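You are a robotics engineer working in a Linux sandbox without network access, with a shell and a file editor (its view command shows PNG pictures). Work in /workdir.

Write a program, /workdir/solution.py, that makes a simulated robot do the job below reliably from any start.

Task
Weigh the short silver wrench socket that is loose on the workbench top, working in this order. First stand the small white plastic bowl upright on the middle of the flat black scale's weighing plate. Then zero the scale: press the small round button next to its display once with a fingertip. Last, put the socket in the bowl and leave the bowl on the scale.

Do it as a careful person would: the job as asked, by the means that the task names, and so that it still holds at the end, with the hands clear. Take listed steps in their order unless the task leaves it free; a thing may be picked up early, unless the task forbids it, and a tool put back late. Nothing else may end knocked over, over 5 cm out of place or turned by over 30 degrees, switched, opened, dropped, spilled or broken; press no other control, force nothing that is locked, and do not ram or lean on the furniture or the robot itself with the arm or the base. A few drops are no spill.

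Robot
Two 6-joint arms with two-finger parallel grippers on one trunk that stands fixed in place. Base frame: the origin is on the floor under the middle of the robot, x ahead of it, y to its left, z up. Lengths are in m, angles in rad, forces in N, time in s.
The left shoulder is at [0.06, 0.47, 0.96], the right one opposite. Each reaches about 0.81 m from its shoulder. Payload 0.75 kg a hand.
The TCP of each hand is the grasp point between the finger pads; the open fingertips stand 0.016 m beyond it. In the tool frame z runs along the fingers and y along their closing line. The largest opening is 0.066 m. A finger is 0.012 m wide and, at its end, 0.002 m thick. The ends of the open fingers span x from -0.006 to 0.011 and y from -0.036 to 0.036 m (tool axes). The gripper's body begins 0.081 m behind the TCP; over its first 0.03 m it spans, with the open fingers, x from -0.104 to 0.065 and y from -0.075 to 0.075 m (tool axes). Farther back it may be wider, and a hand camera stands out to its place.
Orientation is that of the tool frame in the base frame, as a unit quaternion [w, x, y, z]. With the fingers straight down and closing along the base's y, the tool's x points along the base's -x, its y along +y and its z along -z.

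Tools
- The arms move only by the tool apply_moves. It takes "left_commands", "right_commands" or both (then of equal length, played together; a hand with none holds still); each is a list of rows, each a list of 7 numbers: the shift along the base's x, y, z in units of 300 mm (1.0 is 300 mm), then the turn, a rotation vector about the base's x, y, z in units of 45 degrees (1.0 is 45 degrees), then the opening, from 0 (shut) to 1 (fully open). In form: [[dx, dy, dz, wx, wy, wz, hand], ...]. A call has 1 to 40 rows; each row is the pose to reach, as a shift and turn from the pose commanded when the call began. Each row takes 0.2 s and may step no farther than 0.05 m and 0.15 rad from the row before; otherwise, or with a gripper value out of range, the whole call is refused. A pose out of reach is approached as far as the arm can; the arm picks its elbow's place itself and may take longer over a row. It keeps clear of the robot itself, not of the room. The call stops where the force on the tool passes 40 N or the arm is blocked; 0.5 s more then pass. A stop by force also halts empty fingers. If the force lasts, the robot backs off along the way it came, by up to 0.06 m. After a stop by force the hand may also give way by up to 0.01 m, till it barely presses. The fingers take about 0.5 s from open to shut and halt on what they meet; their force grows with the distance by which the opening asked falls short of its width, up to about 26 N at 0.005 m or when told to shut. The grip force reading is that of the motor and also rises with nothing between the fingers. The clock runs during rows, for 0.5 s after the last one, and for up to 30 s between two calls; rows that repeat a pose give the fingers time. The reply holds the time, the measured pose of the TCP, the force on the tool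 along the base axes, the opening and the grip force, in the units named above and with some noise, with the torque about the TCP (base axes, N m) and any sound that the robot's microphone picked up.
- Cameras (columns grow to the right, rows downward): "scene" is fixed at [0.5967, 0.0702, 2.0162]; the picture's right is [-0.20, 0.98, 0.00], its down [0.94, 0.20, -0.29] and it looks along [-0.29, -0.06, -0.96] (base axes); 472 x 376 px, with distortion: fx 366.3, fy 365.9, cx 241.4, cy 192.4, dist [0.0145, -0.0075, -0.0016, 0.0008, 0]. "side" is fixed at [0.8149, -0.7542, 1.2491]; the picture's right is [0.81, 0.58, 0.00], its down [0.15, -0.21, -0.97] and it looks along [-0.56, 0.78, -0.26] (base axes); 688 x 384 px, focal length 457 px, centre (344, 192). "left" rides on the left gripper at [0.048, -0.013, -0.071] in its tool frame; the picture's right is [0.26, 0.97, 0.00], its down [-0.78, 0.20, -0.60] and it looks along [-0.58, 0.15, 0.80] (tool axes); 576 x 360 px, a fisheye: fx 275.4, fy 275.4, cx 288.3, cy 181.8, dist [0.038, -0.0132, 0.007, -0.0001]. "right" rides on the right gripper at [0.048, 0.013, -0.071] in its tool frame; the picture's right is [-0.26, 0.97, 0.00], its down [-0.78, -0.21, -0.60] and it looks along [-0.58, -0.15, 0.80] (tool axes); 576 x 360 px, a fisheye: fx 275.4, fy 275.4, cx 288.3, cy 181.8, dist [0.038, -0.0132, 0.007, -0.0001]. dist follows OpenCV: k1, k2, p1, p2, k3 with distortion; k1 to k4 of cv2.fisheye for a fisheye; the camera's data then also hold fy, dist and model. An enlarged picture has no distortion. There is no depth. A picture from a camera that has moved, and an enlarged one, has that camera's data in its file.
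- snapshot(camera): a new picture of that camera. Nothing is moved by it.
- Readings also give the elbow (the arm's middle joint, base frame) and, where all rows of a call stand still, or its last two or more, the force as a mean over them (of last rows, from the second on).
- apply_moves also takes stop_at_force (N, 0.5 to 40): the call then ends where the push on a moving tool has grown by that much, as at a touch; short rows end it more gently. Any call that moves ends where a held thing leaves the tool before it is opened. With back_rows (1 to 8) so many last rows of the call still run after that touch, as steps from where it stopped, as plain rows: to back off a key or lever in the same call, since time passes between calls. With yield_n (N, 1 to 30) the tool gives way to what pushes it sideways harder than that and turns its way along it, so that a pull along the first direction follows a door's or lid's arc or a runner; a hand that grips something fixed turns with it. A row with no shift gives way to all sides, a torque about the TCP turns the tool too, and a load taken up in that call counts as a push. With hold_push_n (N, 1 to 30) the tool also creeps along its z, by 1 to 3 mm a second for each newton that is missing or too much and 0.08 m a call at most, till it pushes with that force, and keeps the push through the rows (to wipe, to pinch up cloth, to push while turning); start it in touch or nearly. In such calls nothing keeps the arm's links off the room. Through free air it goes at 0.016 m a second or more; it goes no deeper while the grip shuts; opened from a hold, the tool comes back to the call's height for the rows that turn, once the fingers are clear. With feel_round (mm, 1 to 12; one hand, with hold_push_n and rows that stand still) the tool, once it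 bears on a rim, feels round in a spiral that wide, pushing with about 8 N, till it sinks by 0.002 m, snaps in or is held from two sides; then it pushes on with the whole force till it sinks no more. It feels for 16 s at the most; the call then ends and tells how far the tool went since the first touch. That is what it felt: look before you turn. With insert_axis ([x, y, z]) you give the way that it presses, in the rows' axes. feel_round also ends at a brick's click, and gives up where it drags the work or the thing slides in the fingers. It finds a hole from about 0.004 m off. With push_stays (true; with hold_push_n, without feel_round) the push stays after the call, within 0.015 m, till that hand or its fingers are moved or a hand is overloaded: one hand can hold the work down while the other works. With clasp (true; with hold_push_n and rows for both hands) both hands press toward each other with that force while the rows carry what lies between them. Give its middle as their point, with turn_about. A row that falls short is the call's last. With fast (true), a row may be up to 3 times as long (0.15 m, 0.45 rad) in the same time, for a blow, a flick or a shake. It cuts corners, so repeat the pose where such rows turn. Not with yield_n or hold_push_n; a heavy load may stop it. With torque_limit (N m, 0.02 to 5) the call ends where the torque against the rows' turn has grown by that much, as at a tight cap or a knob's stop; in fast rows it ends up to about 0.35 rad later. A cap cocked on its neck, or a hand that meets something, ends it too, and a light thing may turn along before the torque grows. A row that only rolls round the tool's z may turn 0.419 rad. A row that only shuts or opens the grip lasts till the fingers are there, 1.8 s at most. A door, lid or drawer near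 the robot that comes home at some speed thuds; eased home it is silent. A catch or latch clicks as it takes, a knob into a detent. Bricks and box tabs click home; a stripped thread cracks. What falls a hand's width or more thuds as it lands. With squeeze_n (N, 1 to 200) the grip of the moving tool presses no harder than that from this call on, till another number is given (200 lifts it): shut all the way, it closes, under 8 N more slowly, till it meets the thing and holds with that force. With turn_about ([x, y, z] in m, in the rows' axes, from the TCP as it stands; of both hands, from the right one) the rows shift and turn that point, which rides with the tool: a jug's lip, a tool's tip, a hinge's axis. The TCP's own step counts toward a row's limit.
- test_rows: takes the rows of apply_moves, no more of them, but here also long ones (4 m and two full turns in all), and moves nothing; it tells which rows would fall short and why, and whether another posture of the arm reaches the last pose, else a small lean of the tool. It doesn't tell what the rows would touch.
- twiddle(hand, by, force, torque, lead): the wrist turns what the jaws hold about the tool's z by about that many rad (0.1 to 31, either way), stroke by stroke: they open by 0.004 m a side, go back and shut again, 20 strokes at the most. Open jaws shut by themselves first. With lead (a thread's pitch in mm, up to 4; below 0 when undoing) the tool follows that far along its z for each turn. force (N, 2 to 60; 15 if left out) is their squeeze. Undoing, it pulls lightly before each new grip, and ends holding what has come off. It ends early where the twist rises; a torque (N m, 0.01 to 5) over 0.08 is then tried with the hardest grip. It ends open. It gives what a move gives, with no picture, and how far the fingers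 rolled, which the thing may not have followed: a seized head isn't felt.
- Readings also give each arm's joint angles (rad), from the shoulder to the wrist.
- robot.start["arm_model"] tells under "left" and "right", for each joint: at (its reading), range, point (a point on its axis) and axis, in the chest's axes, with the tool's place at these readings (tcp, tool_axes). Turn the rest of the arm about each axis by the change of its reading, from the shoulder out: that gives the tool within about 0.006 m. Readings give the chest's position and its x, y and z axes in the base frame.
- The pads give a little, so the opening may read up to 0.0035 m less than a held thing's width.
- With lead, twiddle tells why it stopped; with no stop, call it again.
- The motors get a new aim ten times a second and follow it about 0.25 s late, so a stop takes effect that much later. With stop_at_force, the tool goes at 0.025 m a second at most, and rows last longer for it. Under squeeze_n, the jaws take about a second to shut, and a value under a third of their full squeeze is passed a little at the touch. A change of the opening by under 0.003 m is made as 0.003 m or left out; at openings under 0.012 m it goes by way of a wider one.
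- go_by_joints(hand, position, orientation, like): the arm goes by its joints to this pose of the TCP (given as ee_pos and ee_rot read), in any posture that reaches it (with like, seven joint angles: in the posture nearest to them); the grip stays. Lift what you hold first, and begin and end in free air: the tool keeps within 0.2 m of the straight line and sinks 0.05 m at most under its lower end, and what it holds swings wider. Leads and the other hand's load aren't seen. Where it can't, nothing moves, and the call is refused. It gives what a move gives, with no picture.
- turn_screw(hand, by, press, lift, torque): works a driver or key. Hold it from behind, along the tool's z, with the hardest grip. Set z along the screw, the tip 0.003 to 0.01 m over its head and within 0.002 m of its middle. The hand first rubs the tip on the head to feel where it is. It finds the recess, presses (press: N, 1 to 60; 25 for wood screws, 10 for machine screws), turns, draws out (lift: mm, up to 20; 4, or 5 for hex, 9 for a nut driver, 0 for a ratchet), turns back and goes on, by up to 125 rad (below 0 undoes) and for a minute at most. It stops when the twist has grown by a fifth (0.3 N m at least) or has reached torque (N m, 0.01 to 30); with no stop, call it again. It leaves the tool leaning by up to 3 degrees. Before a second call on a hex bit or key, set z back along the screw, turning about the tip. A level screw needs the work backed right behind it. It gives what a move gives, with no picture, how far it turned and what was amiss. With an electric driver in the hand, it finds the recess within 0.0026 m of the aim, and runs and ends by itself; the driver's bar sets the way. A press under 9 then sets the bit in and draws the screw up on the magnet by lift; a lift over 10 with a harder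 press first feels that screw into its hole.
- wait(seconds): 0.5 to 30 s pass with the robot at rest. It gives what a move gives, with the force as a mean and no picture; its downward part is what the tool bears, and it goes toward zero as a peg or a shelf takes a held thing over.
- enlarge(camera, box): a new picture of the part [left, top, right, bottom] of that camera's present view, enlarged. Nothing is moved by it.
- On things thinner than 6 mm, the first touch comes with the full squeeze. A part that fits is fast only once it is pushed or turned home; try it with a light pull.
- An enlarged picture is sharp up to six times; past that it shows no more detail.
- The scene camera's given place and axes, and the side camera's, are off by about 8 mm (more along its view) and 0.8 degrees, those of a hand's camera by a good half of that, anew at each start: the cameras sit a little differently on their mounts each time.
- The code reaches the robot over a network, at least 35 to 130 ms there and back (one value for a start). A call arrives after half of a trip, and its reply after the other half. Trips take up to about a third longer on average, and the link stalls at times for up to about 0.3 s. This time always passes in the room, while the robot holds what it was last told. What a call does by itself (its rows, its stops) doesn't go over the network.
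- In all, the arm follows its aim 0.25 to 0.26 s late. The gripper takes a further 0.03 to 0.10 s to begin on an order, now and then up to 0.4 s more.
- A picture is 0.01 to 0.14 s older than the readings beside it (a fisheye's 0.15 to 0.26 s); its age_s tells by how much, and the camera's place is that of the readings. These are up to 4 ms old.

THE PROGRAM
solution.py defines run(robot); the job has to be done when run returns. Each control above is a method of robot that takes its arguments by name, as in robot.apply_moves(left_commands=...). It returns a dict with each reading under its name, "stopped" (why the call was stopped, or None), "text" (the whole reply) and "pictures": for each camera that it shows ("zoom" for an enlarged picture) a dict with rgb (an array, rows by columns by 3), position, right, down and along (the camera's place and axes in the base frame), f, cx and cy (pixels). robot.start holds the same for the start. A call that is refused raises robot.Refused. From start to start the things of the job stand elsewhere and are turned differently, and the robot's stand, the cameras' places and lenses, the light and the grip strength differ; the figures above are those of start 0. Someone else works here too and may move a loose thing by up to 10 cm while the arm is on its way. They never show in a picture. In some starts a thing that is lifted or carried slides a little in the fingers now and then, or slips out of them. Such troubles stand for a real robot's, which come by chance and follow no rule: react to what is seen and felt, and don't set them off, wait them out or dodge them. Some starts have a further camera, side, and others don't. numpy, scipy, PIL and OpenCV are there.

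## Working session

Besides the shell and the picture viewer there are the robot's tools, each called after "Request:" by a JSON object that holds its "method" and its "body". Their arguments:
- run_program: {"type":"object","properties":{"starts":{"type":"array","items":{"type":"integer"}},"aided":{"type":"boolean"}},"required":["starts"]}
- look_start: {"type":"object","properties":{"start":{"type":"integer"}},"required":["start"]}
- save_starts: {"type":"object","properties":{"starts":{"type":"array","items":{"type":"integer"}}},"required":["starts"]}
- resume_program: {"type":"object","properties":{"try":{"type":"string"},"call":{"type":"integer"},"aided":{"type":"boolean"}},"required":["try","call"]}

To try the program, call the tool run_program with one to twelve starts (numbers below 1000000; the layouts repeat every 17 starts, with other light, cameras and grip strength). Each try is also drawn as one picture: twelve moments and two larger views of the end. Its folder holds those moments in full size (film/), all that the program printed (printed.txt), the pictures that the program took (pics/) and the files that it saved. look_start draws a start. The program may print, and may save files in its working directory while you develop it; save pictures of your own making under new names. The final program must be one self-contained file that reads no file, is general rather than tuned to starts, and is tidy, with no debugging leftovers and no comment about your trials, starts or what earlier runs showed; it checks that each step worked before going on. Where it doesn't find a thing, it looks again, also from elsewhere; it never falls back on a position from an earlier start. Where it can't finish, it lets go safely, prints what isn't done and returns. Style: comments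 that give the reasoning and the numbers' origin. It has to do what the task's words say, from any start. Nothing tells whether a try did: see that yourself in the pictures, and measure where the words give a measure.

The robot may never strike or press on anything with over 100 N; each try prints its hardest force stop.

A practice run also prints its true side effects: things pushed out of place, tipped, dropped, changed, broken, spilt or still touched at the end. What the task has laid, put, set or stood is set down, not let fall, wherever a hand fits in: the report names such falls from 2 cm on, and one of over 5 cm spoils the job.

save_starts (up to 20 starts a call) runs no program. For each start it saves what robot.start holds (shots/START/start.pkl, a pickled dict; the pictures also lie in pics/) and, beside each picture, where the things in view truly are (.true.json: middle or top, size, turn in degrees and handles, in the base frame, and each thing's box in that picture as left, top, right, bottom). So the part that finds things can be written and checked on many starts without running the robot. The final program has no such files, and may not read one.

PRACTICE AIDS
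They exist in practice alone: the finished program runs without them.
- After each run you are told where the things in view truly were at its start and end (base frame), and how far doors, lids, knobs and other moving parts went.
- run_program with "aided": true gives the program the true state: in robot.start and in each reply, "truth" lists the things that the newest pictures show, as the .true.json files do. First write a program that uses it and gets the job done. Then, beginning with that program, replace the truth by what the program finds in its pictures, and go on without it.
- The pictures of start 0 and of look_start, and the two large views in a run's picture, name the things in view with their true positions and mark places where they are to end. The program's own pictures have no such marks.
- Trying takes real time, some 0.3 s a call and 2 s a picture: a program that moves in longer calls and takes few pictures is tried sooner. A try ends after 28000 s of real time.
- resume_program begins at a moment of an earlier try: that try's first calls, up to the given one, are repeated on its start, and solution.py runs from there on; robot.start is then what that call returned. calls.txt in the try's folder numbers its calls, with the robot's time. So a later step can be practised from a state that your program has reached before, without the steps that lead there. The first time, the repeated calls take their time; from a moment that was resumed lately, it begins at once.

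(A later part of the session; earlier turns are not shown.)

```bash
cd /workdir/dev; cat p6_job.py
```

```text
# ----------------------------------------------------------------------------- the job

PINCH_DEPTH = 0.018     # of the fingertips under the rim: half of the pads' length
CENTRED = 0.010         # the plate leaves 27 mm round the bowl's foot; a third of that is the middle
HAND_ERROR = 0.03       # the most by which the scene camera and a hand disagree about a place


def pinch(around, along, sign):
    """A hand's pose in the bowl's frame when it pinches the wall at the bearing `around`,
    leaning by `along` in the rim's direction, with its camera to one side or the other."""
    out, forward, _ = rot_z(around).T
    up_wall = np.sin(WALL_LEAN) * out + np.cos(WALL_LEAN) * UP
    closing = sign * np.cross(forward, up_wall)
    fingers = np.sin(along) * forward - np.cos(along) * up_wall
    R = np.column_stack([np.cross(closing, fingers), closing, fingers])
    return Pose((RIM - 0.0015) * out - PINCH_DEPTH * up_wall - R @ TIP, R)


def backed(pose, by):
    return pose.shifted(-by * pose.R[:, 2])


def cheapest(options, what=None):
    """Of (cost, ...) options, the cheapest. With `what`, having none is a trouble."""
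    best = min(options, key=lambda option: option[0], default=None)
    if best is None and what:
        raise Trouble(f"no hand can {what}")
    return best


def degrees(first, last, step):
    return np.radians(np.arange(first, last + step / 2, step))


class Job:
    def __init__(self, robot):
        self.robot, self.room = robot, Room(robot)
        self.hands = self.room.hands
        self.socket = None
        self.doubted = None         # where a hand last found a thing far from its known place
        self.presses_made, self.read_zero = 0, False

    # ---- looking

    def survey(self):
        for hand in self.hands:
            good = hand.calibrate(self.robot.start["pictures"][hand.side])
            hand.opening = FULL_OPENING
            for outward in (0.0, -0.4, 0.4):    # other backgrounds for the dark fingers
                hand.park(outward)
                good = good or hand.calibrate(hand.picture())
                if good:
                    break
            hand.park()
        self.room.scale = self.find(SCALES, None)
        self.room.map_caddy()

    def find(self, kinds, guess):
        """From above; then with the arms swung out of the way; then with the hands' cameras."""
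        thing = self.room.find(kinds, guess)
        if thing is None:
            for hand in self.hands:
                hand.park(0.6)
            thing = self.room.find(kinds, guess)
            for hand in self.hands:
                hand.park()
        for hand in self.hands:
            thing = thing or self.sweep(hand, kinds)
        if thing is None:
            raise Trouble(f"the {kinds[0].name} is not to be seen")
        return thing

    def sweep(self, hand, kinds):
        """Leaning by 30 degrees, a hand's camera looks straight down at half a metre of bench."""
        room, thing = self.room, None
        for heading in -np.sign(hand.shoulder[1]) * degrees(5, 55, 25):
            spot = hand.shoulder + 0.5 * rot_z(heading)[:, 0]
            hand.travel(Pose([*spot[:2], room.bench + CADDY_HANDLE + 0.05], leaning(heading, 0.5)))
            view = hand.view()
            thing = surest(locate(kinds, view, place, 0.015, tilt=0.06)
                           for place in room.likely(view, kinds[0], spot, (0.2, 0.2)))
            if thing is not None and thing.score > 0.75:    # nothing else vouches for it here
                thing = room.stood(thing, view)
                break
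            thing = None
        hand.park()
        return thing

    def sight(self, hand, kinds, known, half, wary=False):
        """Looks at a thing with the hand's camera and corrects the hand by it. At the end of a
        long way (`wary`) a thing that someone has moved must not be taken for the hand's error."""
        room, name = self.room, kinds[0].name
        view = hand.view()
        if kinds is not BOWLS and room.bowl is not None:
            view.cover(room.bowl.at(BOWL_POINTS), 0.04)
        seen = locate(kinds, view, known, half, tilt=0.06, depth=0.4 * half)
        if seen is None:
            raise Trouble(f"the {name} is not where it was")
        if wary:
            above = room.check([known.kind], known, half + 0.01)
            if above is not None:
                moved = flat(room.stood(above, room.whole).p - known.p) > 0.008
            else:       # the arm hides it; if it is found at the same place again, it has not moved
                moved = flat(seen.p - known.p) > HAND_ERROR and not (
                    self.doubted and flat(self.doubted.p - known.p) < 0.008)
            if moved:
                self.doubted = known
                raise Trouble(f"the {name} has been moved")
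        return hand.adjust(seen, known), view

    def in_hand(self, hand, kind, held):
        """How the thing lies in the fingers now: it may have slid. They hide most of the bowl."""
        view = hand.view()
        hand.check_load()
        seen = kind.locate(view, hand.pose @ held, 0.015, tilt=0.08, depth=0.008, seen=kind.seen / 2)
        if seen is not None:
            held = hand.pose.inverse() @ seen
        hand.load = held.at(kind.points)
        return held

    def lift(self, hand, thing, widths):
        """Shuts the fingers, raises the thing by 2.5 cm and returns its pose in the hand."""
        hand.grip(0.0)
        if not widths[0] < hand.width < widths[1]:
            raise Trouble(f"the fingers missed the {thing.kind.name}")
        held = hand.pose.inverse() @ thing
        hand.load, hand.origin = held.at(thing.kind.points), hand.pose
        hand.line(hand.above(hand.pose, 0.025), 0.008)
        return self.in_hand(hand, thing.kind, held)

    def set_down(self, hand, leave, opening):
        """The last centimetre slowly, after the friction's error has been taken out."""
        hand.line(hand.above(leave, 0.01), 0.008)
        hand.settle(hand.above(leave, 0.01))
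        hand.line(leave, 0.004, touching=True)
        hand.release(opening)

    # ---- first step: the bowl onto the plate

    def bowl_stands(self, within=CENTRED):
        room = self.room
        room.scale = self.find(SCALES, room.scale)
        room.bowl = self.find(BOWLS, room.bowl)
        return flat(room.bowl.p - room.scale.at(PLATE)) < within

    def on_plate(self, hand, bowl, short):
        """The bowl's pose on the plate, turned with the arm that brings it, and nearer that
        arm's shoulder by `short`."""
        p = self.room.scale.at(PLATE) + BOWL_HEIGHT * UP
        heading = bearing(p - hand.shoulder)
        turn = rot_z(heading - bearing(bowl.p - hand.shoulder)) @ align(bowl.R[:, 2], UP)
        return Pose(p - short * rot_z(heading)[:, 0], turn @ bowl.R)

    def pinches(self, hand, bowl, like=None):
        """A hand that cannot reach the plate's middle leaves the last bit to the other one."""
        points = hand_points(hand.side, 0.05)
        for short in (0.0, 0.015, 0.03):
            stand, options = self.on_plate(hand, bowl, short), []
            for way in itertools.product(degrees(0, 345, 15), degrees(-40, 40, 10), (-1, 1)):
                grasp = pinch(*way)
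                take, leave = bowl @ grasp, stand @ grasp
                if (hand.reaches(leave) and hand.reaches(take) and hand.reaches(backed(take, 0.08), 0.2)
                        and min(self.room.gap(pose.at(points)).min() for pose in (take, leave)) > 0.006):
                    # Upright fingers hold best, and the camera sees most from the high side.
                    cost = 3 * abs(way[1]) - take.R[2, 0] + hand.strain(take) + hand.strain(leave)
                    options.append((cost + 500 * short + (10 * take.distance(like) if like else 0),
                                    hand, take, short))
            if options:
                return options
        return []

    def carry_bowl(self):
        room, bowl, what = self.room, self.room.bowl, "carry the bowl to the plate"
        _, hand, take, _ = cheapest(sum((self.pinches(hand, bowl) for hand in self.hands), []), what)
        hand.travel(backed(take, 0.08))
        bowl = room.bowl = self.sight(hand, BOWLS, bowl, 0.05, wary=True)[0]
        _, hand, take, short = cheapest(self.pinches(hand, bowl, take), what)
        hand.opening = 0.055
        hand.line(backed(take, 0.04))
        self.sight(hand, BOWLS, bowl, 0.02)
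        hand.line(take, 0.008)
        hand.settle(take, 0.003)
        room.bowl = None
        held = self.lift(hand, Thing(bowl.p, bowl.R, BOWL), (EMPTY, 0.009))

        hand.travel(hand.above(self.on_plate(hand, bowl, short) @ held.inverse(), 0.022), 0.025)
        held = self.in_hand(hand, BOWL, held)
        self.aim_from_above(hand, hand.pose @ held)
        stand = self.on_plate(hand, bowl, short)
        stand.R = align((hand.pose @ held).R[:, 2], UP) @ (hand.pose @ held).R
        self.set_down(hand, (stand @ held.inverse()).shifted(-0.002 * UP), 0.03)
        room.bowl = stand
        hand.line(backed(hand.pose, 0.06))
        hand.opening = FULL_OPENING
        hand.park()

    def aim_from_above(self, hand, bowl):
        """Bowl and scale in one picture of the scene camera: its own error drops out."""
        room = self.room
        view = room.view(room.scale.p, 0.26)
        seen = BOWL.locate(view, bowl, 0.05)
        if seen is not None:
            hand.shift = hand.shift + view.at_height(seen.p, bowl.p[2]) - bowl.p
        view.cover((seen or bowl).at(BOWL_POINTS), 0.005)
        scale = SCALE.locate(view, room.scale, 0.11)
        if scale is not None and flat(room.stood(scale, view).p - room.scale.p) > 0.005:
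            room.scale = room.stood(scale, view)

    # ---- second step: the button

    def display_zero(self):
        return shows_zero(self.room.view(self.room.scale.at(DISPLAY), 0.05), self.room.scale)

    def zeroed(self):
        """The button is pressed again only where a camera reads a weight and none reads zero."""
        readings = [self.read_zero, self.display_zero()] if self.presses_made else [False]
        return True in readings or False not in readings

    def presses(self, hand):
        scale = self.room.scale
        button = scale.at(BUTTON)
        heading, points = bearing(button - hand.shoulder), hand_points(hand.side, 0.0)
        for lean, turn in itertools.product(degrees(5, 45, 5), degrees(-180, 165, 15)):
            # With no turn the camera looks along the display's edge and reads it.
            R = leaning(heading, lean, heading - bearing(scale.R[:, 0]) + turn)
            press = Pose(button - R @ TIP, R)
            if (hand.reaches(hand.above(press, 0.03)) and hand.reaches(press.shifted(0.007 * UP))
                    and self.room.gap(press.at(points[points[:, 2] < -0.01])).min() > 0.012):
                yield 2 * lean + abs(turn) + hand.strain(press), hand, press

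    def press_button(self):
        self.bowl_stands()
        scale = self.room.scale
        _, hand, press = cheapest(itertools.chain(*map(self.presses, self.hands)), "reach the button")
        hand.opening = 0.0
        hand.travel(hand.above(press, 0.06))
        self.sight(hand, SCALES, scale, 0.05)
        hand.line(press.shifted(0.03 * UP))
        _, view = self.sight(hand, SCALES, scale, 0.015)
        if not (self.presses_made and shows_zero(view, scale)):
            hand.line(press.shifted(0.007 * UP), 0.005)
            hand.settle(press.shifted(0.007 * UP))
            # The button travels 2 mm; the arm's give turns the rest into some 1.7 N a millimetre.
            depth = min(0.005 + 0.003 * self.presses_made, 0.011)
            self.presses_made += 1
            hand.line(press.shifted(-depth * UP), 0.004, touching=True)
            hand.line(press.shifted(0.03 * UP), 0.008)
            _, view = self.sight(hand, SCALES, scale, 0.015)
        self.read_zero = shows_zero(view, scale)
        hand.line(hand.above(hand.pose, 0.04))
        hand.opening = FULL_OPENING
        hand.park()

    # ---- third step: the socket into the bowl

    def weighed(self):
        """The socket shows in the bowl and on the display, and the bowl has kept its place."""
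        for _ in range(2):
            if not self.bowl_stands(2 * CENTRED):
                self.carry_bowl()
            else:
                return self.socket is not None and self.room.bowl_filled() and not self.display_zero()
        return False

    def grasps(self, hand, socket, overlap):
        """The fingers close level and reach down the socket's sides by `overlap`."""
        heading, points = bearing(socket.p - hand.shoulder), hand_points(hand.side, 0.05)
        for lean, swing in itertools.product(degrees(5, 45, 5), degrees(-90, 90, 10)):
            R = leaning(heading + swing, lean)
            take = Pose(socket.p - (overlap - 0.002) * UP - R @ (TIP - [0, 0, 0.002]), R)
            # A lying socket is taken square: by its sides or by its ends.
            askew = abs(np.sin(2 * (heading + swing - bearing(socket.R[:, 0])))) * (socket.kind is LYING)
            if askew < 0.6 and hand.reaches(take):
                gap = self.room.gap(take.at(points))
                if gap.min() > 0.002 and gap[points[:, 2] < -0.01].min() > 0.008:
                    yield 2 * abs(lean - 0.25) + abs(swing) + 4 * askew + hand.strain(take), take

    def drops(self, hand, load):
        """Ways to hold the socket in the bowl. The farther the bowl, the more the hand must
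        lean to reach it, and the sooner it meets the rim: the rest of the way is a fall."""
        bowl = self.room.bowl
        heading, points = bearing(bowl.p - hand.shoulder), hand_points(hand.side, 0.032)
        floor = bowl.at([0, 0, BOWL_FLOOR - BOWL_HEIGHT])
        for lean, ahead in itertools.product(degrees(10, 46, 2), np.arange(0, 0.021, 0.005)):
            R = leaning(heading, lean)
            turned = load @ R.T
            foot = np.r_[turned.mean(axis=0)[:2], turned[:, 2].min()]
            for fall in np.arange(0, 0.043, 0.002):
                pose = Pose(floor + ahead * rot_z(heading)[:, 0] + fall * UP - foot, R)
                if not hand.reaches(pose, 0.22):
                    break
                gap = self.room.gap(pose.at(points)).min()
                if gap > 0.004:
                    tilt = np.ptp(turned[:, 2]) - SOCKET_HEIGHT
                    yield (fall + 0.5 * max(0.0, 0.01 - gap) + 0.05 * ahead + 0.1 * tilt
                           + 0.002 * hand.strain(pose)), pose
                    if gap > 0.01:
                        break

    def ways(self, hand, socket):
        """A deep grip holds best, a shallow one reaches farthest into the bowl. A lying socket
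        must be taken below its axis. The costs are in metres of fall."""
        for overlap in (0.019,) if socket.kind is LYING else (0.016, 0.012, 0.009):
            grasp = cheapest(self.grasps(hand, socket, overlap))
            if grasp is not None:
                drop = cheapest(self.drops(hand, grasp[1].local(socket.at(socket.kind.points))))
                yield (drop[0] if drop else 0.1) + 0.001 * grasp[0] - 0.4 * overlap, hand, overlap

    def relay(self, socket, cost, other):
        """A bare spot beside the scale from which the other hand, being nearer to the bowl,
        would set the socket down at least a centimetre lower; or None."""
        room = self.room
        if cost < 0.005:
            return None
        view, spots = room.view(), []
        for x, y, side in itertools.product(np.arange(-0.08, 0.07, 0.01), np.arange(0.125, 0.25, 0.01), (-1, 1)):
            p = room.scale.at([x, side * y, socket.kind.height - SCALE_HEIGHT])
            rgb, seen, _ = view.plane(Pose(p - socket.kind.height * UP), (0.018, 0.018), 0.002)
            if seen.all():      # near to both arms, blank, and dark so that the socket shows
                spots.append((max(flat(p - hand.shoulder) for hand in self.hands) + 0.1 * flat(p - socket.p)
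                              + 0.5 * np.log(rgb + 15).std(axis=(0, 1)).max() + 0.0005 * rgb.mean(), p))
        if not spots:
            return None
        spot = Thing(cheapest(spots)[1], socket.R, socket.kind)
        onward = cheapest(self.ways(other, spot))
        return spot if onward and onward[0] < cost - 0.01 else None

    def carry_socket(self):
        room, what = self.room, "reach the socket"
        socket = self.socket = self.find(SOCKETS, self.socket)
        room.before = room.before or room.view()
        cost, hand, overlap = cheapest((way for hand in self.hands for way in self.ways(hand, socket)), what)
        spot = self.relay(socket, cost, next(other for other in self.hands if other is not hand))
        overlap = max(overlap, 0.014) if spot else overlap
        _, take = cheapest(self.grasps(hand, socket, overlap), what)
        hand.travel(hand.above(backed(take, 0.04), 0.04))
        socket, _ = self.sight(hand, SOCKETS, socket, 0.04, wary=True)
        _, take = cheapest(self.grasps(hand, socket, 0.019 if socket.kind is LYING else overlap), what)
        hand.line(hand.above(backed(take, 0.02), 0.015))
        self.sight(hand, [socket.kind], socket, 0.015)
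        hand.opening = 0.05
        hand.line(take, 0.006)
        hand.settle(take)
        held = self.lift(hand, socket, (0.018, 0.036))

        if spot:
            turn = rot_z(bearing(spot.p - hand.shoulder) - bearing(socket.p - hand.shoulder))
            spot = self.socket = Thing(spot.p, turn @ socket.R, socket.kind)
            hand.travel(hand.above(spot @ held.inverse(), 0.025), 0.025)
            held = self.in_hand(hand, socket.kind, held)
            upright = Pose(spot.p, align((hand.pose @ held).R[:, 2], UP) @ (hand.pose @ held).R)
            self.set_down(hand, (upright @ held.inverse()).shifted(-0.002 * UP), hand.width + 0.015)
        else:
            _, leave = cheapest(self.drops(hand, hand.load), "reach into the bowl")
            depth = room.bowl.p[2] - leave.at(hand.load)[:, 2].min()
            hand.travel(hand.above(leave, depth + 0.018), 0.03)
            self.sight(hand, BOWLS, room.bowl, 0.04)
            self.in_hand(hand, socket.kind, held)
            _, leave = cheapest(self.drops(hand, hand.load), "reach into the bowl")
            self.set_down(hand, leave, hand.width + 0.006)
        hand.line(hand.above(hand.pose, 0.09), 0.01)
        hand.opening = FULL_OPENING
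        hand.park()

    # ---- keeping order

    def retire(self):
        """Sets down what a hand still holds where it was taken, and clears the hands away."""
        for hand in self.hands:
            try:
                if hand.origin is not None and hand.width > EMPTY:
                    hand.line(hand.above(hand.pose, 0.02))
                    hand.travel(hand.above(hand.origin, 0.02))
                    hand.line(hand.origin, 0.005, touching=True)
            except Trouble as trouble:
                print(f"While setting down: {trouble}.")
            if hand.origin is not None or hand.opening == 0:
                hand.release(hand.width + 0.012)
            if hand.pose.p[2] < self.room.bench + 0.13:
                hand.line(hand.above(hand.pose, 0.07))
            hand.opening = FULL_OPENING
            hand.park()

    def insist(self, done, attempt, tries=7):
        """Makes attempts until a fresh look tells that the step is done."""
        last = "it does not hold"
        for left in range(tries, -1, -1):
            try:
                if last != "it does not hold":
                    self.retire()
                    last = "it does not hold"
                if done():
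                    return
                if left:
                    attempt()
            except (Trouble, self.robot.Refused) as trouble:
                last = str(trouble)
                print(f"Trouble: {last}.")
        raise Trouble(last)


def run(robot):
    job = Job(robot)
    steps = [("finding the scale", lambda: job.room.scale is not None, job.survey),
             ("standing the bowl on the scale", job.bowl_stands, job.carry_bowl),
             ("zeroing the scale", job.zeroed, job.press_button),
             ("putting the socket in the bowl", job.weighed, job.carry_socket)]
    for k, (_, done, attempt) in enumerate(steps):
        try:
            job.insist(done, attempt)
        except Trouble as trouble:
            print(f"Not done: {', '.join(step[0] for step in steps[k:])} ({trouble}).")
            with contextlib.suppress(Trouble, robot.Refused):
                job.retire()
            return
    print("Done: the socket is in the bowl, on the scale that was zeroed with it.")
```

```bash
cd /workdir/dev; cat p5_room.py; cat dbg.py; cat build.sh lg.sh
```

```text
# ----------------------------------------------------------------------------- the room

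# Where things are looked for: the part of a standing-height bench that the arms can reach.
REACHABLE, REACHABLE_HALF = np.array([0.55, 0.0, 0.9]), (0.3, 0.65)
CADDY_WALL, CADDY_HANDLE = 0.11, 0.19   # heights of the red tool caddy, the one tall neighbour
EMPTY = 0.0006                          # shut fingers read 0; on the bowl's wall, 1.5 to 5 mm
CLUTTER = 0.035                         # hammers, pliers and the socket are lower than this


class Room:
    """Where things are, as the scene camera has it. Its frame is the frame of the survey."""

    def __init__(self, robot):
        self.robot = robot
        self.hands = [Hand(robot, side, self) for side in ("left", "right")]
        self.whole = View(robot.start["pictures"]["scene"])
        self.scale = self.bowl = self.caddy = self.before = None
        self.bench = REACHABLE[2]

    def view(self, about=None, half=None):
        """A new picture from above: all of it, or enlarged to `half` metres round a point."""
        if about is None:
            view = self.whole = View(self.robot.snapshot(camera="scene")["pictures"]["scene"])
        else:
            limit = np.array(self.whole.rgb.shape[1::-1])
            size = min(2 * half * self.whole.pixels_per_metre(about), limit.min())
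            corner = np.clip(self.whole.project(about) - size / 2, 0, limit - size)
            box = [int(v) for v in (*corner, *(corner + size))]
            view = View(self.robot.enlarge(camera="scene", box=box)["pictures"]["zoom"])
        for hand in self.hands:
            hand.hide(view)
        return view

    def top(self, kind, point):
        """How high the top of such a thing is when it stands there."""
        raised = (kind is not SCALE and self.scale is not None
                  and np.all(np.abs(self.scale.local(point)[:2]) < SCALE_HALF))
        return self.bench + kind.height + SCALE_HEIGHT * raised

    def stood(self, thing, view):
        """Size tells distance to a few per cent only, so a thing is slid along the line of
        sight until it stands on what is under it. The bench is where the scale was first seen."""
        if self.scale is None:
            self.bench = thing.p[2] - SCALE_HEIGHT
        p = view.at_height(thing.p, self.top(thing.kind, thing.p))
        return Thing(p, rot_z(bearing(thing.R[:, 0])), thing.kind, thing.score)

    def check(self, kinds, guess, half):
        """A close look for a thing round a guess."""
        return locate(kinds, self.view(guess.p, kinds[0].radius + half + 0.02), guess, half)

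    def likely(self, view, kind, middle, half):
        """The places of a stretch of the bench that look most like a thing."""
        turns, sizes = (spins(0, 350, 10), (0.94, 1.0, 1.06)) if kind is SCALE else (UNTURNED, (1.0,))
        return search(view, kind.model, Pose([*middle[:2], self.bench + kind.height]), half,
                      np.clip(kind.radius / 20, 0.002, 0.006), UP, turns, sizes, 4)

    def changes(self, view):
        """The places where the bench looks most unlike it did in the picture `before`."""
        frame = Pose([*REACHABLE[:2], self.bench + SOCKET_HEIGHT])
        now, seen, points = view.plane(frame, REACHABLE_HALF, 0.004)
        then, was_seen, _ = self.before.plane(frame, REACHABLE_HALF, 0.004)
        change = np.log((now + 15) / (then + 15))
        change -= cv2.GaussianBlur(change, (0, 0), 5)       # the arms' shadows are broad
        change = cv2.GaussianBlur((change ** 2).sum(axis=2) * (seen & was_seen), (0, 0), 2.5)
        return [Pose(points[i, j]) for i, j in summits(change, 11, 4)]

    def find(self, kinds, guess):
        """Looks where the thing was, where something has changed, and all over the bench.
        A lying socket is a mere rectangle, so it counts only where something has changed."""
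        distinct = [kind for kind in kinds if kind is not LYING]
        thing = guess and self.check(distinct, guess, 0.03)
        if thing is None:
            view = self.view()
            if LYING in kinds and self.before is not None:
                thing = surest(self.check(kinds, place, 0.02) for place in self.changes(view))
            for place in self.likely(view, kinds[0], REACHABLE, REACHABLE_HALF):
                thing = thing or self.check(distinct, place, 0.015)
        return thing and self.stood(thing, self.whole)

    def bowl_filled(self):
        """The empty bowl's floor is blank; the socket's gleams and hole are anything but."""
        floor = Pose(self.bowl.at([0, 0, BOWL_FLOOR + SOCKET_RADIUS - BOWL_HEIGHT]))
        rgb, seen, points = self.view(self.bowl.p, 0.09).plane(floor, (0.04, 0.04), 0.001)
        through = self.whole.at_height(points, self.bowl.p[2]) - self.bowl.p
        seen &= np.linalg.norm(through, axis=2) < RIM - 0.007       # not behind the rim
        seen &= np.linalg.norm(points - floor.p, axis=2) < 0.036
        slope = np.hypot(*np.gradient(cv2.GaussianBlur(np.log(rgb.mean(axis=2) + 15), (0, 0), 0.7)))
        self.dbg = slope[seen]
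        return np.sum(slope[seen] > 0.12) > 40

    def map_caddy(self):
        """The caddy's footprint is what looks red both at bench height and at its wall's top."""
        view, red, anywhere = self.view(), True, False
        for height in (0.0, CADDY_WALL):
            rgb, seen, points = view.plane(Pose([*REACHABLE[:2], self.bench + height]), (0.5, 0.8), 0.005)
            r, g, b = np.moveaxis(rgb, 2, 0)
            here = seen & (r > 1.8 * g + 15) & (g - b < 0.2 * (r - b))     # redder than any wood
            here = ndimage.binary_fill_holes(ndimage.binary_closing(here, iterations=3))
            red, anywhere = red & (here | ~seen), anywhere | here
        parts, count = ndimage.label(ndimage.binary_opening(red & anywhere, iterations=4))
        if count:
            cells = points[parts == 1 + np.argmax(np.bincount(parts.ravel())[1:])][:, :2]
            self.caddy = ConvexHull(cells).equations

    def gap(self, points, clutter=0.0):
        """How far each point is from the bench, the scale, the caddy and the standing bowl.
        On the way (with `clutter`, a height) the bowl counts as solid and 2 cm broader."""
        height = points[..., 2] - self.bench
        gap = height - clutter
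        if self.scale is not None:
            p = self.scale.local(points)
            gap = np.minimum(gap, np.maximum((np.abs(p[..., :2]) - SCALE_HALF).max(-1), p[..., 2]))
        if self.caddy is not None:
            outside = (points[..., :2] @ self.caddy[:, :2].T + self.caddy[:, 2]).max(-1)
            gap = np.minimum(gap, np.maximum(outside, height - CADDY_WALL))
            gap = np.minimum(gap, np.maximum(outside + 0.07, height - CADDY_HANDLE))
        if self.bowl is not None:
            p = self.bowl.local(points)
            solid = np.maximum(np.hypot(p[..., 0], p[..., 1]) - RIM - 0.02, p[..., 2])
            gap = np.minimum(gap, solid if clutter else wall_gap(p))
        return gap


def wall_gap(points):
    """The distance of points in the bowl's frame from its wall, which is 3 mm thick."""
    p = np.stack([np.hypot(points[..., 0], points[..., 1]) - RIM + 0.0015, points[..., 2]], -1)
    wall = np.array([FOOT - RIM, -BOWL_HEIGHT])
    along = np.clip(p @ wall / (wall @ wall), 0, 1)
    return np.linalg.norm(p - along[..., None] * wall, axis=-1) - 0.0015


class Hand(Arm):
    """An arm with its camera, its shape and what it holds."""

    def __init__(self, robot, side, room):
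        super().__init__(robot, side)
        self.room = room
        self.mount = None               # the camera in the tool frame
        self.load = np.empty((0, 3))    # points of the held thing in the tool frame
        self.origin = None              # where that was gripped

    def points(self, width=None):
        width = max(self.width, self.opening) if width is None else width
        return np.vstack([hand_points(self.side, width), self.load])

    def hide(self, view):
        """Marks what this arm hides from the scene camera."""
        tool, q = self.pose, self.inverse(self.read)
        points = hand_points(self.side, self.width)
        for part in (points[:, 0] > -0.04, (points[:, 0] < -0.03) & (points[:, 2] < -0.08)):
            view.cover(tool.at(points[part]))
        base = self.shoulder + self.shift
        elbow = base + self.upper * (rot_z(q[0]) @ rot_y(-q[1]))[:, 0]
        links = [base, elbow, base + self.wrist(tool), tool.at([0, 0, -0.12])]
        ball = 0.04 * unit(list(itertools.product((-1, 1), repeat=3)))
        for a, b in zip(links, links[1:]):
            view.cover(np.vstack([a + ball, b + ball]))

    def picture(self):
        self.take(self.robot.wait(seconds=0.5))     # the picture lags the arm by a quarter second
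        return self.robot.snapshot(camera=self.side)["pictures"][self.side]

    def calibrate(self, picture):
        """The camera sits up to a centimetre off its given place; the open fingers show where."""
        given = self.read.inverse() @ View.given(picture)
        view, model, tool = View(picture, given), finger_model(self.width), Pose([0, 0, 0])
        guesses = search(view, model, tool, (0.014, 0.014), 0.0007, sizes=np.linspace(0.86, 1.14, 8))
        fit = max((Fit(view, model, guess, 0.002, 0.0004, (0.005, 0.008), tool) for guess in guesses),
                  key=lambda fit: fit.score)
        self.mount = fit.pose.inverse() @ given
        return fit.match > 0.85

    def view(self):
        picture = self.picture()
        view = View(picture, self.pose @ self.mount)
        for sign in (-1, 1):
            corners = self.pose.at(finger_corners(FINGER, self.width, sign))
            for section in zip(corners, corners[1:]):
                view.cover(np.vstack(section), 0.02)
        return view

    def adjust(self, seen, known):
        """Takes the difference between a thing as this hand saw it and as it is known to stand
        for the hand's own error, and returns the thing. The scale tells the hand's whole turn,
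        the bowl its tilt; but 8 degrees are more than a hand is off by, so then the bowl leans."""
        tool, turn, R = self.pose.p, np.eye(3), known.R
        if seen.kind is SCALE:
            turn = known.R @ seen.R.T
        elif seen.kind in SOCKETS:
            R = rot_z(bearing(seen.R[:, 0]))
        elif angle(seen.R[:, 2], known.R[:, 2]) < np.radians(8):
            turn = align(seen.R[:, 2], known.R[:, 2])
        else:
            return seen
        self.skew = turn @ self.skew
        self.shift = self.shift + known.p - (tool + turn @ (seen.p - tool))
        return Thing(known.p, R, seen.kind)

    def follow(self, path, touching=False):
        super().follow(path, touching)
        self.check_load()

    def check_load(self):
        if len(self.load) and self.width < EMPTY:
            raise Trouble(f"the {self.side} hand has lost what it held")

    def release(self, opening):
        self.load, self.origin = np.empty((0, 3)), None
        self.grip(min(opening, FULL_OPENING))

    def travel(self, goal, step=0.035):
        """To a pose by the joints' direct way, lifted only as far as it takes to keep clear of
        everything: by 3 cm, or by 2 cm with a load, which is carried low in case it slips.
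        Near the ends it keeps what clearance they have."""
        start, points = self.pose, self.points()
        margin, clutter = (0.02, 0.02) if len(self.load) else (0.03, CLUTTER)
        direct = [self.to_true(self.forward(q))
                  for q in np.linspace(self.joints(start), self.joints(goal), 25)]

        def gap(pose):
            return self.room.gap(pose.at(points), clutter).min()

        levels = []
        for pose in direct:
            wanted = min(margin, *(gap(end) + 0.4 * flat(pose.p - end.p) for end in (start, goal)))
            blocked = [lift for lift in np.arange(0, 0.25, 0.01)
                       if gap(self.above(pose, lift)) < wanted - 0.003]
            levels.append(pose.p[2] + max(blocked, default=-0.01) + 0.01)
        gone = np.cumsum([0] + [a.distance(b) for a, b in zip(direct, direct[1:])])
        levels = np.max(levels - 1.2 * np.abs(gone[:, None] - gone), axis=1)    # no steeper than 50 degrees
        self.glide([start, *(self.above(pose, level - pose.p[2]) for pose, level in zip(direct, levels)),
                    goal], step)

    def park(self, outward=0.0):
        """High up in front of its own shoulder, out of the scene camera's way."""
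        heading = outward * np.sign(self.shoulder[1])
        goal = self.to_true(Pose(self.shoulder + rot_z(heading) @ [0.2, 0, 0.2], leaning(heading, 0)))
        if self.pose.distance(goal) > 0.03:
            self.travel(goal)
        if not self.anchored:
            self.anchor(goal)


# ---- DEV WRAPPER
import pickle, traceback, time, os
_OUT=open('log.txt','w'); _T={}; _N=[0]; _clock=[0]; _VIEWS=[]
np.set_printoptions(linewidth=200,suppress=True,precision=1)
def say(*a): _OUT.write('%5.1f '%_clock[0]+' '.join(str(x) for x in a)+'\n'); _OUT.flush()
_print=print
def print(*a): say('PRINT',*a); _print(*a)
class _R:
    def __init__(s,r): s.r=r; s.start=r.start; s.Refused=r.Refused; s.note(r.start)
    def note(s,d):
        for t in d.get('truth') or []: _T[t['name']]=t
        _clock[0]=d.get('clock',_clock[0])
    def __getattr__(s,n):
        f=getattr(s.r,n)
        def g(**k):
            d=f(**k); s.note(d); _N[0]+=1
            if d.get('stopped') or 'short' in d['text'] or 'sound' in d['text']: say('CALL',_N[0],n,d.get('stopped'),[l for l in d['text'].split('\n') if 'short' in l or 'sound' in l])
            for p in (d.get('pictures') or {}).values(): p['call']=_N[0]; p['truth']=dict(_T); _VIEWS.append(p)
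            return d
        return g
def _truth(kind):
    t=_T.get({'bowl':'plastic bowl','socket':'socket','scale':'parts scale'}[kind.name])
    return None if t is None else (np.array(t['centre'])+[0,0,kind.height/2],t.get('tilt'))
_fits=[]; _Fi=Fit.__init__
def _fi(s,*a,**k): _Fi(s,*a,**k); _fits.append(s)
Fit.__init__=_fi
_loc=Kind.locate; _LOC=[]
def _locate(s,view,guess,half,*a,**k):
    del _fits[:]; r=_loc(s,view,guess,half,*a,**k); t=_truth(s)
    F=sorted(_fits,key=lambda f:-f.score); f=next((f for f in F if r and np.array_equal(f.pose.p,r.p)),F[0])
    say('  locate#%d'%_N[0],s.name+{LYING:'-ly',PROPPED:'-pr'}.get(s,''),'hand' if view.model=='fisheye' else 'scene','OK' if r else 'NONE','seen %.2f match %.2f'%(f.seen,f.match),'-guess',(f.pose.p-guess.p)*1e3,'tilt %.1f'%np.degrees(angle(f.pose.R[:,2],UP)),*(('-true',(f.pose.p-t[0])*1e3,t[1]) if t else ()))
    im=view.rgb[:,:,::-1].astype(np.uint8).copy()
    if hasattr(f,'marks'):
        for p,h in zip(view.project(f.pose.at(f.marks[3])),f.marks[1]): cv2.circle(im,tuple(np.rint(p*8).astype(int).tolist()),10,(0,255,0) if h else (0,0,255),-1,cv2.LINE_AA,3)
    cv2.imwrite('fit_%03d_%s.jpg'%(_N[0],s.name+{LYING:'ly',PROPPED:'pr'}.get(s,'')),im)
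    _LOC.append(dict(call=_N[0],kind=s.name,camera=(view.camera.p,view.camera.R),covers=list(view.covers),guess=(guess.p,guess.R),half=half,a=a,k=k,found=r and (r.p,r.R)))
    return r
Kind.locate=_locate
def _wrap(c,n,after):
    f=getattr(c,n)
    def g(s,*a,**k):
        r=f(s,*a,**k); after(s,r,*a,**k); return r
    setattr(c,n,g)
def _qd(s,g):
    q=s.joints(g); return 'lean %.0f bend %.2f'%(np.degrees(angle(g.R[:,2],-UP)),q[2])
_wrap(Arm,'glide',lambda s,r,p,step,touching=False: say('  move#%d'%_N[0],s.side[0],'to',p[-1].p*1e3,_qd(s,p[-1]),'err',(s.pose.p-p[-1].p)*1e3,'top %.3f'%max(x.p[2] for x in p),'F',s.force,'w %.4f'%s.width))
_wrap(Arm,'settle',lambda s,r,g,*a: say('  settle',(s.pose.p-g.p)*1e3))
_wrap(Arm,'grip',lambda s,r,o: say('  grip',o,s.width))
_wrap(Hand,'calibrate',lambda s,r,p: say('calib',s.side,r,'%.2f'%max(f.match for f in _fits[-5:])))
_wrap(Hand,'adjust',lambda s,r,*a: say('  adjust',s.side[0],s.shift*1e3,np.degrees(rot_vector(s.skew))))
_wrap(Room,'find',lambda s,r,k,g=None: say('find',k[0].name,r and r.p*1e3))
_wrap(Room,'map_caddy',lambda s,r: say('caddy',s.caddy is not None and (s.scale.p[:2]@s.caddy[:,:2].T+s.caddy[:,2]).max()*1e3))
_wrap(Job,'bowl_stands',lambda s,r,*a: say('off centre',r,(s.room.bowl.p-s.room.scale.at(PLATE))[:2]*1e3))
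_wrap(Job,'aim_from_above',lambda s,r,h,b: say('  aim shift',h.shift*1e3))
_wrap(Job,'relay',lambda s,r,so,c,o: say('relay %.4f'%c,r and r.p*1e3))
_wrap(Room,'bowl_filled',lambda s,r: say('filled',r,[int((s.dbg>t).sum()) for t in (0,.04,.08,.12,.2)]))
_we=Job.weighed
def _weighed(s):
    r=_we(s)
    if s.socket is None: s.room.bowl_filled()
    return r
Job.weighed=_weighed
_sz=shows_zero
def shows_zero(v,s): r=_sz(v,s); say('  zero?',r); return r
_ch=cheapest
def cheapest(o,w=None):
    t=time.time(); r=_ch(o,w)
    if w: say('plan',w,[x.side if isinstance(x,Hand) else round(float(x),4) for x in r if not isinstance(x,Pose)],'%.1fs'%(time.time()-t))
    return r
_LAG=[]
_wrap(Arm,'follow',lambda s,r,path,touching=False: _LAG.append((s.side,touching,len(s.load),s.anchored,s.inverse(s.command),s.inverse(s.read),s.way.copy(),np.array(path))))
_run=run
def run(robot):
    try: _run(_R(robot))
    except Exception: print(traceback.format_exc())
    say('END',_N[0],'calls',len(_VIEWS),'pictures')
    pickle.dump((_VIEWS,_LOC),open('views.pkl','wb')); pickle.dump(_LAG,open('lag.pkl','wb'))
#!/bin/sh
cd /workdir/dev; cat p1_geom.py p2_arm.py p3_vision.py p4_things.py p5_room.py p6_job.py "$@" > ../solution.py; python -m pyflakes ../solution.py 2>/dev/null | head; python -c "import ast;ast.parse(open('../solution.py').read())"
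#!/bin/sh
sed 's/ F \[[^]]*\]//; s/  */ /g; s/ top [0-9.]*//; s/\[ /[/g' /workdir/runs/$1/log.txt | cut -c1-${2:-140}
```

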